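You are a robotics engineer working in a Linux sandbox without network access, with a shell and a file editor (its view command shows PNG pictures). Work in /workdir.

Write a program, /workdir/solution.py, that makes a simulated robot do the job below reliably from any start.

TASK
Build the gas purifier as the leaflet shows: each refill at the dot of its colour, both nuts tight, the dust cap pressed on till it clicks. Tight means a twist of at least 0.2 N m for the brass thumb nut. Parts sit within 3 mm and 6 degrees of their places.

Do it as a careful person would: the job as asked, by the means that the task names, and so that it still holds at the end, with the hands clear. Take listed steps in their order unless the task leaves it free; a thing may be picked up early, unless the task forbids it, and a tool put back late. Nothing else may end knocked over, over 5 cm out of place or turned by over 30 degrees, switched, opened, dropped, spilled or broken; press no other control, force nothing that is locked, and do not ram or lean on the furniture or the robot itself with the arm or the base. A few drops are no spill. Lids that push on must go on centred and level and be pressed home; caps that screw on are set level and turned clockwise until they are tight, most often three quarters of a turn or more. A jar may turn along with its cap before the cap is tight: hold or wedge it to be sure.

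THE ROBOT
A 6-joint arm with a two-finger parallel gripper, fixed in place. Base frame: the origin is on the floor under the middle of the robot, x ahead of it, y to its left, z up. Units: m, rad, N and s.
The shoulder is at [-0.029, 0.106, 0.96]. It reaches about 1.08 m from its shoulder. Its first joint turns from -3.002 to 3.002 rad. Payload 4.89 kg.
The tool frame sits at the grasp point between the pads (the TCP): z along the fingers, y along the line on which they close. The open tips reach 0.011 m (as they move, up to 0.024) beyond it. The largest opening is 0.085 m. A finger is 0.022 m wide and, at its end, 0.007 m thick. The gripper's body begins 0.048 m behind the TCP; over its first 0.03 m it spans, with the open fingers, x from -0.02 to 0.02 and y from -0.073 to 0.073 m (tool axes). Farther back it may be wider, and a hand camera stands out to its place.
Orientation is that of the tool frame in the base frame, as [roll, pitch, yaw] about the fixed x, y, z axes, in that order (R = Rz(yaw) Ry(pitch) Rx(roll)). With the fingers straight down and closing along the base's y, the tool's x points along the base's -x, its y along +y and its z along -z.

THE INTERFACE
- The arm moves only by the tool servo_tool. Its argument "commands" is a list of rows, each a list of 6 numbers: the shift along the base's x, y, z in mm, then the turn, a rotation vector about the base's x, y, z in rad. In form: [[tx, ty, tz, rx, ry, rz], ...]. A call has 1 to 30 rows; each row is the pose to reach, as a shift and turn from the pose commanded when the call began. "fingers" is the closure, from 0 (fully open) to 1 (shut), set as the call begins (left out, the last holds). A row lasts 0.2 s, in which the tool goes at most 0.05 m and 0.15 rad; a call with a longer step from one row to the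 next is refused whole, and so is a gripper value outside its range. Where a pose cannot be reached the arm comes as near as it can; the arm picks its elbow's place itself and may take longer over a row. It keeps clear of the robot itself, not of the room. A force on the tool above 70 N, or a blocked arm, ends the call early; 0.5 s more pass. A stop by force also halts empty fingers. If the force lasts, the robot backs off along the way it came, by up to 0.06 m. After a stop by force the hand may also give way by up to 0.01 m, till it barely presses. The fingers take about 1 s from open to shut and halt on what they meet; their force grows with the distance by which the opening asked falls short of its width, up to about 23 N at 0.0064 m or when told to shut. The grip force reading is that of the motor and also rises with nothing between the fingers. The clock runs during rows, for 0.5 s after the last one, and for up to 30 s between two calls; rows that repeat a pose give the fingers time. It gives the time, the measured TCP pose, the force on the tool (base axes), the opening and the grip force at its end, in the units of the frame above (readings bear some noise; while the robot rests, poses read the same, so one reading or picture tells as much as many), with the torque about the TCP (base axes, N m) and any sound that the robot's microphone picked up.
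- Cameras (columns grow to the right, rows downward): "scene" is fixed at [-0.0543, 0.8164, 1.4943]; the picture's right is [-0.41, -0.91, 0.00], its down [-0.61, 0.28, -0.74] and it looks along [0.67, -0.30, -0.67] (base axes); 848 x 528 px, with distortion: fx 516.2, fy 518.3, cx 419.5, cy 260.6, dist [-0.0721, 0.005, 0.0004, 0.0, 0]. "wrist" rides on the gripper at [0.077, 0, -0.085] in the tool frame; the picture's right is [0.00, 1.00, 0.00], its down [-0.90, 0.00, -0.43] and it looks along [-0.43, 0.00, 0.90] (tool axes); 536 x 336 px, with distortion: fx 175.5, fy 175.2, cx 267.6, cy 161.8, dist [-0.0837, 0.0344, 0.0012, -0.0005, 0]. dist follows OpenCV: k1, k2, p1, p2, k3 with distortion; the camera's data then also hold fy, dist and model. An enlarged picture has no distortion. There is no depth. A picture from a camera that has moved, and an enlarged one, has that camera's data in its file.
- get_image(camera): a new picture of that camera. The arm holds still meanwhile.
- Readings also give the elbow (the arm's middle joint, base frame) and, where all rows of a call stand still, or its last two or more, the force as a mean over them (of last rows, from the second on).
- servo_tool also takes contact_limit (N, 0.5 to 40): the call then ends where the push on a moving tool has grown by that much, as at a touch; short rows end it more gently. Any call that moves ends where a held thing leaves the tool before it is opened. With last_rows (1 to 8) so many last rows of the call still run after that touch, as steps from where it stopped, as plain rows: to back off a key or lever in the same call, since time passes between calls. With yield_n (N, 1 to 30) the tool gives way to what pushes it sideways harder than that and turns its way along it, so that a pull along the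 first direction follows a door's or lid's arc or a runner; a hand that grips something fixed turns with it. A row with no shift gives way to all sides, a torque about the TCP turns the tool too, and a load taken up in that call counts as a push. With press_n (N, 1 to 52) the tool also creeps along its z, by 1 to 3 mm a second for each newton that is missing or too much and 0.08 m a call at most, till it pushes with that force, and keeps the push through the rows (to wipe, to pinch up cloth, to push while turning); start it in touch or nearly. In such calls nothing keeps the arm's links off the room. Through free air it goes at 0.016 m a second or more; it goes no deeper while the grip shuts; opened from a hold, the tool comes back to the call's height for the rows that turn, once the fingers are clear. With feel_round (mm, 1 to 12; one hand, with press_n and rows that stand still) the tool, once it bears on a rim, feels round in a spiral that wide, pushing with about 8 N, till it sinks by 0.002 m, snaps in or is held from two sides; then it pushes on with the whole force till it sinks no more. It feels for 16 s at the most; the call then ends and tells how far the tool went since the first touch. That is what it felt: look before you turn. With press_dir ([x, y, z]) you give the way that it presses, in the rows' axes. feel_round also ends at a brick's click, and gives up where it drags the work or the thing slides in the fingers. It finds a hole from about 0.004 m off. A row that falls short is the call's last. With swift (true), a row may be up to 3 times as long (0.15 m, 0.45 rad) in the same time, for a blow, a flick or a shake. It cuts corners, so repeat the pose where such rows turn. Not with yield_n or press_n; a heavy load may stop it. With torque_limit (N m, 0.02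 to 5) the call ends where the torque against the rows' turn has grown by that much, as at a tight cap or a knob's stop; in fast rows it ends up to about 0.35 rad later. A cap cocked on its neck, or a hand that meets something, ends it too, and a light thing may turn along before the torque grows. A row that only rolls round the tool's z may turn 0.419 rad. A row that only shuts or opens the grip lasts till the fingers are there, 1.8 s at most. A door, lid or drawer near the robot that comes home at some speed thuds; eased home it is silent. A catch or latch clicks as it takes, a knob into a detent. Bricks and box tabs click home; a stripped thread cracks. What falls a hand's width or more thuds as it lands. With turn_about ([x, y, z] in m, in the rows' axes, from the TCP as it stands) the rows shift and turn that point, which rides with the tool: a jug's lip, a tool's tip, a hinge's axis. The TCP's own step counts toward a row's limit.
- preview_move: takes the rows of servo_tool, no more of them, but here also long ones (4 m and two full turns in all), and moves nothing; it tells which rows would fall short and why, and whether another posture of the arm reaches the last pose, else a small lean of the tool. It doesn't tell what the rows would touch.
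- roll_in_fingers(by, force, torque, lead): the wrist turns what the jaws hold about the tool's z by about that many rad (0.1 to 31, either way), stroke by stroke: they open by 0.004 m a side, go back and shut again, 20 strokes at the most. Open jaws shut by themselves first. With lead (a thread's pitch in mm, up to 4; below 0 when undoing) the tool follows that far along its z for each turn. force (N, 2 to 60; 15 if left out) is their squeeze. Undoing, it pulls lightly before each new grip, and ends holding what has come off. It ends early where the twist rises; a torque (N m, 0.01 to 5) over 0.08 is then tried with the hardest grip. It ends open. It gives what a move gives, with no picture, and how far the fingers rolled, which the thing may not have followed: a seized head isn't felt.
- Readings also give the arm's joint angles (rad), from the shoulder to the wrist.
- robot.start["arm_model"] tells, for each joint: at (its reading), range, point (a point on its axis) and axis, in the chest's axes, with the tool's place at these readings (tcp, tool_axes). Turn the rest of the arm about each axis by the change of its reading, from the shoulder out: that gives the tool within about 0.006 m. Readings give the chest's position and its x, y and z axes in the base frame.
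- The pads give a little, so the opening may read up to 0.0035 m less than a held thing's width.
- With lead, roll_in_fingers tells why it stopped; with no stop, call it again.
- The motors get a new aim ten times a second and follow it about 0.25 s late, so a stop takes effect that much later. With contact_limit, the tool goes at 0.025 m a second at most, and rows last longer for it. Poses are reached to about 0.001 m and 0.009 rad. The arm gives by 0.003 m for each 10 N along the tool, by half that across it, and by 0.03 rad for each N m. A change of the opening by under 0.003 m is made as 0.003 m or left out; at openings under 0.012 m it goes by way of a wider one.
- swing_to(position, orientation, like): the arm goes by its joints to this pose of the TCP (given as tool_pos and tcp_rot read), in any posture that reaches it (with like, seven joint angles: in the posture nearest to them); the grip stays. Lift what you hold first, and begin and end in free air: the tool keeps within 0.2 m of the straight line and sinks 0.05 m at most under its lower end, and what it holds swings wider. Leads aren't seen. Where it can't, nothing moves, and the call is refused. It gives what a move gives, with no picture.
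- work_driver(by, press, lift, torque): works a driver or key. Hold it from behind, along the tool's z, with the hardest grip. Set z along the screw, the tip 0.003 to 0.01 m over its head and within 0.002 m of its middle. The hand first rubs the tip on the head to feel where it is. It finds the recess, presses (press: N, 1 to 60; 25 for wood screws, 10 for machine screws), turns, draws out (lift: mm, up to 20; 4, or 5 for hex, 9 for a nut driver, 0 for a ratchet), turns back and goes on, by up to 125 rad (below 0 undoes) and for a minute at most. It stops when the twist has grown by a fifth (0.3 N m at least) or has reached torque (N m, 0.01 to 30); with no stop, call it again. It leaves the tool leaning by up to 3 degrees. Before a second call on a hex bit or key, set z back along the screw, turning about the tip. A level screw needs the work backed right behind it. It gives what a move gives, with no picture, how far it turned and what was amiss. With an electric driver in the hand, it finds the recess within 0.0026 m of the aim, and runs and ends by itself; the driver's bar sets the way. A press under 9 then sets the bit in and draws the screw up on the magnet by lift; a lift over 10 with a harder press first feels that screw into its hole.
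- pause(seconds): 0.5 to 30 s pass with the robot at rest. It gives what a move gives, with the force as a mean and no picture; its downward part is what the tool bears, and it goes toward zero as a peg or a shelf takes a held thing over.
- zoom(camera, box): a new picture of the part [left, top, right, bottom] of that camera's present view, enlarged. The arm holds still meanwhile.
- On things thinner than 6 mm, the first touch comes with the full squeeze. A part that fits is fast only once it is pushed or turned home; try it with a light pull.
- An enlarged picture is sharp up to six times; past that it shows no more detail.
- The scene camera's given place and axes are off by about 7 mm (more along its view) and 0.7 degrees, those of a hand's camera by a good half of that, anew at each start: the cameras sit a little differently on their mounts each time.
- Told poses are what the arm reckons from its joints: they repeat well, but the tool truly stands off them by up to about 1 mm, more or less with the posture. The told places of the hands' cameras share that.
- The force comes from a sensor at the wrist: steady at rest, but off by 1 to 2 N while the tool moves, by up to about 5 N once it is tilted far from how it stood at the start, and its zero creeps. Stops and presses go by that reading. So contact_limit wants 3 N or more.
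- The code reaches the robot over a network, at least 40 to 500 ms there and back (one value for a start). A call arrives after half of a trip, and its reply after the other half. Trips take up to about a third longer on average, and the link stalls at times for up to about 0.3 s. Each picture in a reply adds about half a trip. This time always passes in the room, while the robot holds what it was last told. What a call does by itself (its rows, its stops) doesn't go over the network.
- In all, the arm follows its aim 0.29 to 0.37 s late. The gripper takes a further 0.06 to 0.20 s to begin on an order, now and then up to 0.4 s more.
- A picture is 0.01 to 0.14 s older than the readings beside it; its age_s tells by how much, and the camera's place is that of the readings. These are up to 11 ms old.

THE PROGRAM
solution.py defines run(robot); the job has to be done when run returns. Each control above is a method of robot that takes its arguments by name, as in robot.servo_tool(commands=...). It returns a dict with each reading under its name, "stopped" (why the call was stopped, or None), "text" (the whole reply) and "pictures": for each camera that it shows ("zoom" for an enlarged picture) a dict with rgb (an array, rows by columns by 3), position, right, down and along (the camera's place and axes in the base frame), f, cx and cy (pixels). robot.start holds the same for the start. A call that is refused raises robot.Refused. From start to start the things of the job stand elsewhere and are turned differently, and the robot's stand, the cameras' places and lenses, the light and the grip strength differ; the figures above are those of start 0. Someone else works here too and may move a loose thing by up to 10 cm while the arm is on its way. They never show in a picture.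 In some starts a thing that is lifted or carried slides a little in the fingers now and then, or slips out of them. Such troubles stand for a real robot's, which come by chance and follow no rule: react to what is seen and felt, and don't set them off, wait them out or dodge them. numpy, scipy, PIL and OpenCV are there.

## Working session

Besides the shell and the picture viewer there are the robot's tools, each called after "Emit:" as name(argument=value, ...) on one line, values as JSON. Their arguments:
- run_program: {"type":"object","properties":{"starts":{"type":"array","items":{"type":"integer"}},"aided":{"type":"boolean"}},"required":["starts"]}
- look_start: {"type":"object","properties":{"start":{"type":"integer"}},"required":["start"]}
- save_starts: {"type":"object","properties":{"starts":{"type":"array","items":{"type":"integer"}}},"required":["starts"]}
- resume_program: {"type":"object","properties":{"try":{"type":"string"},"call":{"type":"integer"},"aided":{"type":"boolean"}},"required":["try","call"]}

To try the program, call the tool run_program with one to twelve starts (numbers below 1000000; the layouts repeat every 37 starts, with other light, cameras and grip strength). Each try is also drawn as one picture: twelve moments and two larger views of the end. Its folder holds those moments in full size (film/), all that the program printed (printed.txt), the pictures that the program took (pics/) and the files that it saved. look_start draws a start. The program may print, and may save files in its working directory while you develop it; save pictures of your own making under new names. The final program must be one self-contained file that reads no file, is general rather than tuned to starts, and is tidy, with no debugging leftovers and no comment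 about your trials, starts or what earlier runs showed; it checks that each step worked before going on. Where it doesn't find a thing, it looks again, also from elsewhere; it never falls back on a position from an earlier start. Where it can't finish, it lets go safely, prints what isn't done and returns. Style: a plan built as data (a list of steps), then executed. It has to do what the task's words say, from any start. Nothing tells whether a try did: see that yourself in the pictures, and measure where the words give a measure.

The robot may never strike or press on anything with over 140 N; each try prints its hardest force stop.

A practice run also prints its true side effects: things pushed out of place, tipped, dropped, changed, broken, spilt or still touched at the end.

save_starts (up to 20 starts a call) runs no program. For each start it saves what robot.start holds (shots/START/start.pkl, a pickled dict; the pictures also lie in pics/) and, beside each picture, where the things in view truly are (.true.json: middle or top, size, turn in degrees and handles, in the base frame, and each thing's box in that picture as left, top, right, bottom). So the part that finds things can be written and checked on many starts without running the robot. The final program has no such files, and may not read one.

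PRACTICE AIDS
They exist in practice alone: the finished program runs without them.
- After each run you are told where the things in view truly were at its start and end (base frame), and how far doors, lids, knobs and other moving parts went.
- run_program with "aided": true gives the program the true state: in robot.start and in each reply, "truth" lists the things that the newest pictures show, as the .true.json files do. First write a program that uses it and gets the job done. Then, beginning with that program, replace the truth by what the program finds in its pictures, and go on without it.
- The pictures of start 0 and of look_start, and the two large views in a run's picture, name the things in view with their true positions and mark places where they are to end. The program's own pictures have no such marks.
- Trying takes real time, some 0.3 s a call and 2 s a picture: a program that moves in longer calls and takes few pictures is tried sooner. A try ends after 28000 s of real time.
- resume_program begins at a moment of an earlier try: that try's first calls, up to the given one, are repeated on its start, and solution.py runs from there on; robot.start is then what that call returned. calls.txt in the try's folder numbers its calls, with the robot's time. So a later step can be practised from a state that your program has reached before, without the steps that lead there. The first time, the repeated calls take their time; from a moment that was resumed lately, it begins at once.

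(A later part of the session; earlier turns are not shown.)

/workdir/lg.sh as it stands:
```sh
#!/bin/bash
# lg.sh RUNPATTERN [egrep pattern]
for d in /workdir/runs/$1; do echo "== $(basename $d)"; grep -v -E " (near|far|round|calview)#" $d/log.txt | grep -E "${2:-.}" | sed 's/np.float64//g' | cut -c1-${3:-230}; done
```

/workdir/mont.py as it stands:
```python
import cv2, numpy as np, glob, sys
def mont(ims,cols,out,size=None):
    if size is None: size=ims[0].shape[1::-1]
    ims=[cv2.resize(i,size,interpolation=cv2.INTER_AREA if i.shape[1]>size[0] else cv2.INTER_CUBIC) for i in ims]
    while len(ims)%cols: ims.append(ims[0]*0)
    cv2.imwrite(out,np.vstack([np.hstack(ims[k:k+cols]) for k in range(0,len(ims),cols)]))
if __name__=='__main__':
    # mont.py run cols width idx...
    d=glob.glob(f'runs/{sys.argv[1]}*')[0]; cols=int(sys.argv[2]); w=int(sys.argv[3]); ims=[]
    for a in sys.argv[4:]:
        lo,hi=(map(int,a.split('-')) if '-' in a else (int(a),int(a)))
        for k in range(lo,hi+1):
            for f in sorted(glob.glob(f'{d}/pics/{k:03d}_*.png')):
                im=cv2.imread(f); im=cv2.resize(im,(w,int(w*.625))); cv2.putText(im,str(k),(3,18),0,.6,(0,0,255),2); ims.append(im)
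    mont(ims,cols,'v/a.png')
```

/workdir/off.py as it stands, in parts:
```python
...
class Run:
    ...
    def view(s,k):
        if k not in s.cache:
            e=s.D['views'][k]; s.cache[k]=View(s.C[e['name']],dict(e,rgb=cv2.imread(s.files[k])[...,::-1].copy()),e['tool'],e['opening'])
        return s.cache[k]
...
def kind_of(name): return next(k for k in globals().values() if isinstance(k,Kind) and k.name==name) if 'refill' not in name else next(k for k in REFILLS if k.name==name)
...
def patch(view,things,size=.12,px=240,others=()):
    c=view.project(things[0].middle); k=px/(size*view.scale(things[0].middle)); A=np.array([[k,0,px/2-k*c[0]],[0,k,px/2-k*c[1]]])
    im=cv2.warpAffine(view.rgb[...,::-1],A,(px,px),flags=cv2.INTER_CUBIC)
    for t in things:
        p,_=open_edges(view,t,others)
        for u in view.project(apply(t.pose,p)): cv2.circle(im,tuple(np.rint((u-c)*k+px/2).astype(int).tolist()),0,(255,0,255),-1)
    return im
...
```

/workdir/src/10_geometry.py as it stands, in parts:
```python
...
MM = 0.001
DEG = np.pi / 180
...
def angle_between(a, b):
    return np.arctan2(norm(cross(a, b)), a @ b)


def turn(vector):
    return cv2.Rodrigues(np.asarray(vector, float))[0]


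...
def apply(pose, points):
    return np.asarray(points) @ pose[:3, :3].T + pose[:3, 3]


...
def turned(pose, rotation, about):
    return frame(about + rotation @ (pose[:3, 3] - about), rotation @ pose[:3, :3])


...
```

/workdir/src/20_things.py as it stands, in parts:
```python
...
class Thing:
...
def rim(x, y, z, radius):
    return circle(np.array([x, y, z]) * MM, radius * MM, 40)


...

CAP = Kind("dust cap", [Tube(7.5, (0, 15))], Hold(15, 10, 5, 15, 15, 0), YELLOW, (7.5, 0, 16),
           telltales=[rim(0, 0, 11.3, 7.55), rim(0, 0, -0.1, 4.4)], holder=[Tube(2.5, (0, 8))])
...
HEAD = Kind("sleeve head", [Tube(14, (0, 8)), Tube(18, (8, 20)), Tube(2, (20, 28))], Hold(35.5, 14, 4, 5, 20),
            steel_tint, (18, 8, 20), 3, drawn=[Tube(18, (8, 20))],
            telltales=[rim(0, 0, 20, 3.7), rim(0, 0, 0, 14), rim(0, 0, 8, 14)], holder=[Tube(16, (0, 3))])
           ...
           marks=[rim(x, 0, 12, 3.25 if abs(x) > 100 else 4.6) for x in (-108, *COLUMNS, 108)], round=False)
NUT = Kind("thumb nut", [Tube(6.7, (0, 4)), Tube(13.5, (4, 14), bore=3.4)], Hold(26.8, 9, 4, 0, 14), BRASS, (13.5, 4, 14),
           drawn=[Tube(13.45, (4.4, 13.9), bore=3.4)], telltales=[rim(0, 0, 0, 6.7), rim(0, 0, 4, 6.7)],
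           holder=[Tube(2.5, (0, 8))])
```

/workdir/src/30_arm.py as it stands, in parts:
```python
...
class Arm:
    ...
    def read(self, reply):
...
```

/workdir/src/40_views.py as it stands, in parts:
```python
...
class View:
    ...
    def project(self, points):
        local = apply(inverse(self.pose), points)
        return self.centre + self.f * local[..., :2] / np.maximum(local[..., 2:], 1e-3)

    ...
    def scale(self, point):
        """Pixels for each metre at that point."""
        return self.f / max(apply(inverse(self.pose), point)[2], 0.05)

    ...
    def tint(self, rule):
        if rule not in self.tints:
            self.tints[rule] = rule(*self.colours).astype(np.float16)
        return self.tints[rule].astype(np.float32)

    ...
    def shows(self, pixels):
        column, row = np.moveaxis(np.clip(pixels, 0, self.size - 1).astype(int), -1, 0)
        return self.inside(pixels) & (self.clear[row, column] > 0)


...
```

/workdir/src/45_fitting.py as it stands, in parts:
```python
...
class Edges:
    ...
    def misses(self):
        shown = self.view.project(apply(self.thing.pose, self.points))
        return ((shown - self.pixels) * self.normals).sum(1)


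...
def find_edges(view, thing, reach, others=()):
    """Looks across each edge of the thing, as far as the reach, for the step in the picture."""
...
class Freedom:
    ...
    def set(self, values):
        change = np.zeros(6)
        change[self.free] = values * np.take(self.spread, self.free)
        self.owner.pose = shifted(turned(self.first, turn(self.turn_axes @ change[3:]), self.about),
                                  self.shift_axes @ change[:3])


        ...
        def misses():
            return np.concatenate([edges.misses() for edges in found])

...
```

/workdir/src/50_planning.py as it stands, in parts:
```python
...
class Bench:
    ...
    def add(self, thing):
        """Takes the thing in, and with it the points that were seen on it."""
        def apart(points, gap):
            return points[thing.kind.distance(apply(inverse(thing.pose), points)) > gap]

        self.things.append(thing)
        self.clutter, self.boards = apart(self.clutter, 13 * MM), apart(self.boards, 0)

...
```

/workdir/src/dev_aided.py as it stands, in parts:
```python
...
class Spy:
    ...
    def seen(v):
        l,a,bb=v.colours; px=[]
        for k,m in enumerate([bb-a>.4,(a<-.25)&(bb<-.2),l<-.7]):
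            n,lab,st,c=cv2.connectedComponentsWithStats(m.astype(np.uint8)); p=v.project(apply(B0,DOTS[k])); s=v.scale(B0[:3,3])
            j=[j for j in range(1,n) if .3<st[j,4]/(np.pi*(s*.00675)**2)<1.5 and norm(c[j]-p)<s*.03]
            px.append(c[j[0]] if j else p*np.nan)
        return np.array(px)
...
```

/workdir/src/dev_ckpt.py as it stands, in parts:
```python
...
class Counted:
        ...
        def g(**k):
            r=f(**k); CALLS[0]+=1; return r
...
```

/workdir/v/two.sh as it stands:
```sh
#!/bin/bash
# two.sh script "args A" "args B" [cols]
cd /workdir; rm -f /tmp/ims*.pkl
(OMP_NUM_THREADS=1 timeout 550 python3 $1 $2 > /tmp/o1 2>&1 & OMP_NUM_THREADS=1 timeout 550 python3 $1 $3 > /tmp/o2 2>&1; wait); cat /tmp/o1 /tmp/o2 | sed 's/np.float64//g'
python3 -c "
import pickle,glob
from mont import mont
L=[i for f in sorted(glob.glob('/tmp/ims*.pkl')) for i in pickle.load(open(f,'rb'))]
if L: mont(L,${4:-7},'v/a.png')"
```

```bash
cd /workdir && ./lg.sh '048_start12' 'STEP|seek|stage|DROP|TROUBLE|FAILED|ERROR|shov|heard|down|carry|grip|tumbled' 150 | sed 's/array//; s/((0.*e)//' | awk '/STEP 2/{f=1} f'; ./lg.sh '048_start7' 'STEP|seek|stage|DROP|TROUBLE|FAILED|ERROR|shov|heard' 150 | sed 's/array//; s/((0.*e)//'
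```

```text
 367.4 STEP 2
 373.3 tumbled 1.19
 373.3 seek#79 seal ring  [10.97 17.00 25.56] 26.04 22.98
 373.3 carry 1.03 0 -100
 386.2 down 5.61
 388.8 grip 18.40 35.20 [0.50 1.30 4.30]
 526.5 tumbled 1.13
 526.5 seek#105 seal ring  [-0.39 1.47 0.69] 7.55 31.29
 526.5 carry 1.30 0 -140
 537.5 down 5.44
 540.4 grip 39.60 36.10 [-0.80 -1.90 1.10]
 541.7 FAILED the fingers did not close on the seal ring
 544.5 STEP 3
 550.9 tumbled 1.13
 550.9 seek#109 seal ring  [0.88 -0.62 0.51] 7.36 31.36
 550.9 carry 4.98 0 -140
 564.4 down 5.07
 567.4 grip 39.60 35.70 [0.10 -0.40 2.70]
 568.5 TROUBLE the fingers did not close on the seal ring
 577.9 seek#113 seal ring ((1.0), 0.83, False) [1.16 -1.32 0.52] 7.26 32.90
 583.8 tumbled 1.22
 583.8 seek#116 seal ring  [0.20 0.04 0.32] 7.77 32.25
 583.8 shove 1.20
 600.0 shoving 0.00 [19.09 -19.09 0.00]
 603.1 shoved [10.53 -10.43 0.62] [0.10 -0.40 -0.40]
 613.4 tumbled 1.14
 613.4 seek#120 seal ring  [-1.98 1.20 -1.95] 7.00 28.42
 613.4 shove 1.89
 630.9 shoving 0.00 [6.99 -26.08 0.00]
 633.7 shoved [2.64 -11.19 0.21] [0.20 -0.40 -0.50]
 644.5 tumbled 1.17
 644.5 seek#124 seal ring  [2.79 0.83 -8.17] 7.92 0.00
 644.5 shove 1.20
 655.3 shoving 1.43 [-19.09 -19.09 0.00]
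 658.1 shoved [-7.51 -8.28 -0.13] [0.10 -0.40 -0.70]
 667.7 tumbled 1.17
 667.7 seek#128 seal ring  [-3.03 0.57 0.13] 7.50 0.00
 667.7 shove 1.20
 678.4 shoving 1.78 [-26.08 -6.99 0.00]
 681.1 shoved [-8.62 -3.23 -0.02] [0.00 -0.50 -0.40]
 690.0 tumbled 1.21
 690.0 seek#132 seal ring  [-1.77 1.52 0.36] 7.55 0.00
 690.0 shove 1.20
 699.8 shoving 1.70 [-23.38 -13.50 0.00]
 702.3 shoved [-5.81 -2.97 -0.25] [0.00 -0.50 -0.60]
 711.6 tumbled 1.21
 711.6 seek#136 seal ring  [-1.85 -0.13 0.32] 7.30 0.00
 711.6 shove 1.20
 722.1 shoving 1.70 [-26.08 -6.99 0.00]
 724.7 shoved [-7.93 -2.13 0.18] [0.20 -0.60 -0.20]
 733.7 tumbled 1.18
 733.7 seek#140 seal ring  [-0.46 0.83 -0.09] 7.18 0.00
 733.7 shove 1.20
 743.5 shoving 2.13 [-26.08 -6.99 0.00]
 746.1 shoved [-8.84 -2.45 0.52] [0.00 -0.50 -0.40]
 747.2 TROUBLE there is no room to grip the seal ring
 810.8 tumbled 1.32
 810.8 seek#158 seal ring  [-0.15 1.04 -0.53] 7.35 0.00
 810.8 shove inf
 810.8 carry 2.75 0 -140
 817.6 down 5.07
 820.8 grip 39.20 35.00 [0.20 -0.50 0.30]
 821.9 TROUBLE the fingers did not close on the seal ring
 886.1 tumbled 1.25
 886.1 seek#176 seal ring  [-0.13 0.89 -0.67] 7.25 0.00
 886.1 shove inf
 886.1 carry 7.27 0 -140
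 894.7 down 4.89
 897.7 grip 38.80 34.80 [0.60 -0.20 0.20]
 899.0 TROUBLE the fingers did not close on the seal ring
 901.8 FAILED 4 attempts have failed
== 048_start7
  92.4 seek#22 seal ring  [-0.43 -0.41 -0.02] 15.55 0.00
 117.1 seek#26 seal ring  [-0.35 0.07 2.63] 6.90 11.38
 137.3 DROP edge True [384.79 618.12 763.91]
 148.4 STEP 1
 156.3 seek#30 seal ring  [-0.10 1.32 -0.72] 7.28 0.00
 192.7 seek#38 seal ring  [-0.20 -0.09 -0.60] 15.38 0.00
 215.1 seek#42 seal ring  [-5.43 6.94 3.26] 7.36 12.27
 232.5 DROP plate True [481.41 541.30 784.97]
 239.5 STEP 2
 246.0 seek#46 seal ring  [-11.28 16.11 -8.72] -0.72 0.00
 312.2 seek#56 seal ring  [0.04 -0.20 -0.88] 15.35 0.00
 334.8 seek#60 seal ring  [-3.68 2.97 3.69] 7.53 12.57
 351.3 DROP tall False [407.91 826.40 834.91]
 365.1 STEP 3
 372.0 seek#64 seal ring  [1.22 -1.45 -0.31] -0.61 0.00
```

```bash
cd /workdir && grep -A12 " 324.5 set" runs/048_start1/log.txt | cut -c1-150; cat > v/t.py <<'EOF'
import os; os.chdir('/workdir')
exec(open('off.py').read())
ims=[]
def raw(R,k,c=None,size=.07):
    v=R.view(k)
    if c is None: im=cv2.resize(v.rgb[...,::-1],None,fx=300/v.size[1],fy=300/v.size[1]); im=im[:,(im.shape[1]-300)//2:][:,:300].copy()
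    else:
        u=v.project(c); s=300/(size*v.scale(c)); im=cv2.warpAffine(v.rgb[...,::-1],np.array([[s,0,150-s*u[0]],[0,s,150-s*u[1]]]),(300,300),flags=cv2.INTER_CUBIC)
    cv2.putText(im,f"{R.n}:{k}",(3,16),0,.55,(0,0,255),2); ims.append(im)
def th(R,k): e=[e for e in R.log if e['view']==k and e['things']][0]; return Thing(kind_of(e['things'][0][0]),e['things'][0][1])
R=Run('048_start1')
for k in (58,59,60): raw(R,k,np.array([.674,.353,.768]))
raw(R,30,th(R,30).middle,.04); raw(R,29,th(R,30).middle,.04)
R=Run('048_start5')
for k in (52,53,54): raw(R,k,th(R,53).middle,.05)
ims.append(patch(R.view(72),[th(R,72)],.07,300)); raw(R,30,th(R,30).middle,.04)
R=Run('048_start12')
for k in (104,105,106): raw(R,k,th(R,105).middle,.09)
raw(R,124,th(R,124).middle,.09); raw(R,79,th(R,79).middle,.09)
mont(ims,5,'v/a.png')
EOF
timeout 200 python3 v/t.py
```

```text
 324.5 set 5.90
 332.3 round#58 
 334.2 round#59 
 336.3 round#60 
 336.3 spot sleeve head [(np.float64(0.91), array([624., 407., 798.]), 90)]
 336.3 ends 7.39 -5.70
 336.3 tumbled 0.79
 336.3 seek sleeve head not found
 345.2 round#61 
 347.1 round#62 
 349.1 round#63 
 349.1 spot sleeve head []
 349.1 seek sleeve head not found
```

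View /workdir/v/a.png

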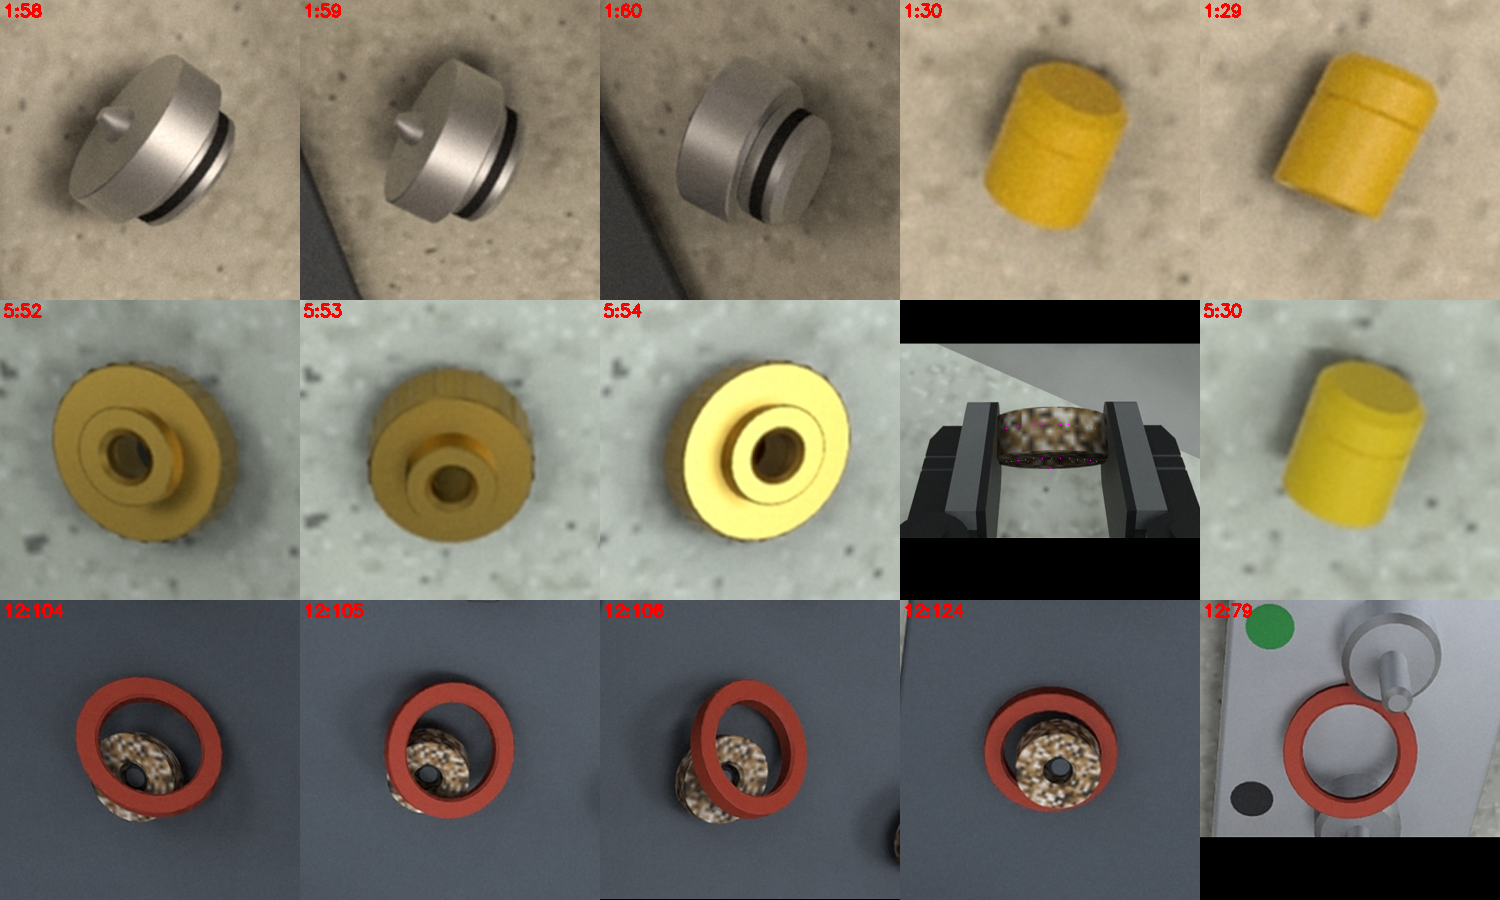

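```bash
cd /workdir && cat > v/t.py <<'EOF'
import os; os.chdir('/workdir')
exec(open('off.py').read())
ims=[]
def row(R,k,c,size=.1):
    v=R.view(k); u=v.project(c); s=220/(size*v.scale(c)); A=np.array([[s,0,110-s*u[0]],[0,s,110-s*u[1]]])
    l,r,b=v.colours; g=lambda x:cv2.cvtColor(np.clip(x,0,255).astype(np.uint8),cv2.COLOR_GRAY2BGR)
    for im in v.rgb[...,::-1],g(v.tint(steel_tint)*255),g(128+b*800),g(128+r*800): ims.append(cv2.warpAffine(im,A,(220,220)))
R=Run('048_start1'); c=np.array([.674,.353,.768])
for k in (58,60,61,62): row(R,k,c)
row(R,75,np.array([.513,.531,.764])) if 0 else None
R=Run('046_start26'); c=np.array([.868,.122,.764])
vs=[e['view'] for e in R.log if e['tag'] in('near','far')][14:]
for k in [k for k in vs if R.view(k).shows(R.view(k).project(c))][:4]: row(R,k,c)
mont(ims,8,'v/a.png')
EOF
timeout 200 python3 v/t.py
```

```text
(no output)
```

View /workdir/v/a.png

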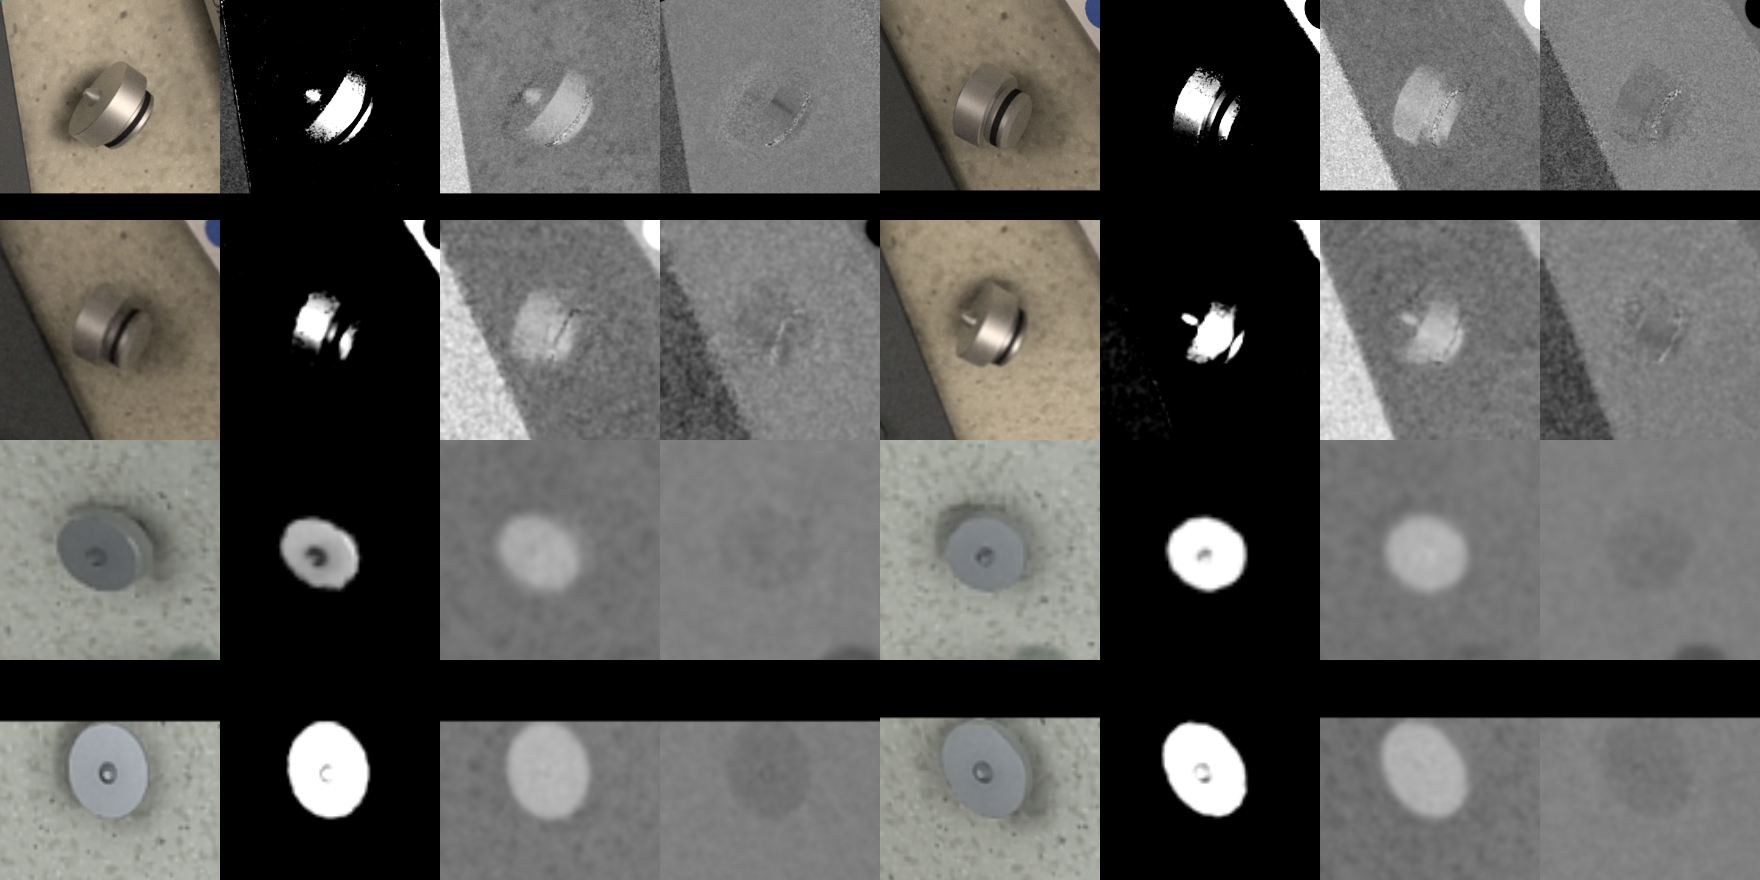

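```bash
cd /workdir; cat > v/t.py <<'EOF'
import os; os.chdir('/workdir')
exec(open('off.py').read())
TT={CAP:[[rim(0,0,11.3,7.55)],[rim(0,0,-.1,4.4)],[rim(0,0,16,6.2)]],NUT:[[rim(0,0,0,6.7)],[rim(0,0,4,6.7)],[rim(0,0,-.5,7)],[rim(0,0,4,7.2)]],HEAD:[[rim(0,0,20,3.7)],[rim(0,0,2.7,14.3)],[rim(0,0,5.3,14.3)]]}
for d in sys.argv[1:]:
  for dd in sorted(glob.glob('runs/'+d)):
    R=Run(dd[5:]); seen=set()
    for e in R.log:
        if e['tag']=='seek' and e['things'][0][0] in('dust cap','thumb nut','sleeve head'):
            t=Thing(kind_of(e['things'][0][0]),e['things'][0][1]); vs=[R.view(e['view']+d) for d in (-1,0,1)]
            tilt=round(angle_between(Z,t.pose[:3,2])/DEG)
            if tilt<2 and t.kind in seen: continue
            if tilt<2: seen.add(t.kind)
            over=turned(t.pose,turn(np.pi*t.pose[:3,1]),apply(t.pose,t.kind.centre)); s=''
            for pose in t.pose,over:
                for m in TT[t.kind]:
                    F_=[x for v in vs if (x:=find_edges(v,Thing(replace(t.kind,drawn=[],marks=m),pose),1*MM,[]))]
                    n=sum(len(x.weights) for x in F_); c=sum(np.sum(x.weights*(np.abs(x.misses())<2)) for x in F_); s+=' %3d/%-3d'%(c,n)
                s+=' |'
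            print(dd[5:8],R.n,e['view'],t.kind.name[:5],'%3d'%tilt,s)
EOF
v/two.sh v/t.py "048_start1 047_start4 047_start22" "048_start5 044_start8 044_start15" | sort -k4,4 -s
```

```text
048 1 22 dust    0   63/68    0/0    91/120 |  28/68    0/120   0/0   |
048 1 27 dust   89   45/68   39/40   72/117 |  17/68   34/80   51/77  |
048 1 30 dust   89   37/69    5/40   26/120 |  18/69   35/80   42/77  |
047 4 22 dust    0   54/66    0/0    64/120 |  23/66    0/120   0/0   |
047 22 22 dust    0   60/67    0/0    88/120 |  24/67    0/120   0/0   |
048 5 22 dust    0   51/67    0/0    75/120 |  25/67    0/120   0/0   |
048 5 27 dust   89   37/68    3/40   21/120 |  16/68   18/96   34/74  |
048 5 30 dust   89   38/69    1/40   26/120 |  19/69   28/92   32/76  |
044 8 22 dust    0   59/66    0/0    93/120 |  25/66    0/120   0/0   |
044 15 22 dust    0   58/66    0/0    88/120 |  25/66    0/120   0/0   |
048 1 54 sleev   0   67/99    0/0     0/0   |   0/0     0/71    0/66  |
048 1 69 sleev  57   60/99   31/33   11/11  |   0/0     3/68    0/67  |
047 4 154 sleev   0   60/101   0/0     0/0   |   0/0     0/72    0/66  |
047 22 184 sleev   0   63/99    0/0     0/0   |   0/0     0/71    0/66  |
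044 8 162 sleev   0   57/99    0/0     0/0   |   0/0     0/71    0/66  |
044 15 223 sleev   0   66/100   0/0     0/0   |   0/0     0/72    0/66  |
048 1 43 thumb  90   37/79   12/23   61/85   20/25  |  10/97    6/44    9/101   6/50  |
048 1 48 thumb   0    0/0     0/0     0/0     0/0   |   0/120   0/66    0/120   0/77  |
047 4 185 thumb   0    0/0     0/0     0/0     0/0   |   1/120   0/66    1/120   0/77  |
047 22 233 thumb   0    0/0     0/0     0/0     0/0   |   0/120   0/66    0/120   0/77  |
047 22 263 thumb   7    0/0     0/0     0/0     0/0   |   0/120   0/66    0/120   0/79  |
048 5 43 thumb   0    0/0     0/0     0/0     0/0   |   0/120   0/66    0/120   0/77  |
048 5 48 thumb  90   13/70   20/23   48/77   18/25  |  13/102   7/45   11/107   6/50  |
048 5 53 thumb   3    0/0     0/0     0/0     0/0   |  51/120  30/66   68/120  66/77  |
048 5 58 thumb  93   70/103  22/45   76/114  37/50  |  19/63   33/40   17/74   29/40  |
044 8 193 thumb   0    0/0     0/0     0/0     0/0   |   0/120   0/66    0/120   0/78  |
044 15 255 thumb   0    0/0     0/0     0/0     0/0   |   0/120   0/66    0/120   0/77  |
```

```bash
cd /workdir; wc -l src/*.py; cat v/ed.py; cat build.sh dev.sh
```

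```text
   196 src/10_geometry.py
   166 src/20_things.py
   164 src/30_arm.py
   124 src/40_views.py
   118 src/45_fitting.py
   297 src/50_planning.py
    99 src/55_depth.py
    34 src/60_finding.py
   188 src/62_search.py
   234 src/65_scout.py
   236 src/70_handler.py
   305 src/75_builder.py
    24 src/80_plan.py
    13 src/90_run.py
    66 src/dev_aided.py
    34 src/dev_ckpt.py
    39 src/dev_collect.py
     2 src/dev_layout.py
    22 src/dev_log.py
    20 src/dev_run.py
    37 src/dev_survey.py
    55 src/dev_x.py
    45 src/explore_lib.py
  2518 total
Run 041: topple cause was NOT a pivot: base.pose lost orthonormality (x3 per see_base) -> seat 20 mm off. FIXED. Beware pose@inverse(pose) feedback loops.
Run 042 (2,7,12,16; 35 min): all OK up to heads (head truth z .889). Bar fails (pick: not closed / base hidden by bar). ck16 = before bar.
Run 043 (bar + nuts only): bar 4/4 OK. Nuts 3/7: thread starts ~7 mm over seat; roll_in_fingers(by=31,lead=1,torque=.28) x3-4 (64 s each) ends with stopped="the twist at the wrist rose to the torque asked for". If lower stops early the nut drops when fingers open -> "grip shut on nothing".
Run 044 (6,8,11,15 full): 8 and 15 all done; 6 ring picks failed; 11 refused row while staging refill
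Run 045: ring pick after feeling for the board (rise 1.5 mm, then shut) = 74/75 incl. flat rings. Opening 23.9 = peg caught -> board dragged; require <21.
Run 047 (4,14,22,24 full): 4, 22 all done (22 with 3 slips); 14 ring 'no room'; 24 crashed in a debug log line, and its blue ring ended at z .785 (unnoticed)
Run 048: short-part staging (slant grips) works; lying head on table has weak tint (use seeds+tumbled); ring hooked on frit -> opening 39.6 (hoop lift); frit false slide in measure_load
import os; os.chdir('/workdir')
def sub(f,a,b,n=1):
    s=open(f).read(); assert s.count(a)>=1,(f,a); open(f,'w').write(s.replace(a,b) if n==0 else s.replace(a,b,n))
def cut(f,start,end,new=''):
    s=open(f).read(); i=s.index(start); j=s.index(end,i); open(f,'w').write(s[:i]+new+s[j:])
G,T,A,V,F,P,D,FI,SE,SC,H,B,PL=['src/'+n+'.py' for n in '10_geometry 20_things 30_arm 40_views 45_fitting 50_planning 55_depth 60_finding 62_search 65_scout 70_handler 75_builder 80_plan'.split()]
#!/bin/bash
cd /workdir; cat src/[1-8]*.py "$@" > solution.py; python3 -c "import ast;ast.parse(open('solution.py').read())"
#!/bin/bash
# dev.sh [RUNDIR STEP|-] [ONLY python expr] [runfile]
cd /workdir; : > /tmp/dev_state.py
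if [ -n "$1" ] && [ "$1" != "-" ]; then f=$(ls runs/$1/ck$(printf %02d $2)_*); echo "STATE='$(base64 -w0 $f)'" >> /tmp/dev_state.py; echo $f; fi
[ -n "$3" ] && echo "ONLY=$3" >> /tmp/dev_state.py
./build.sh src/dev_log.py src/dev_ckpt.py /tmp/dev_state.py ${4:-src/dev_run.py}
```

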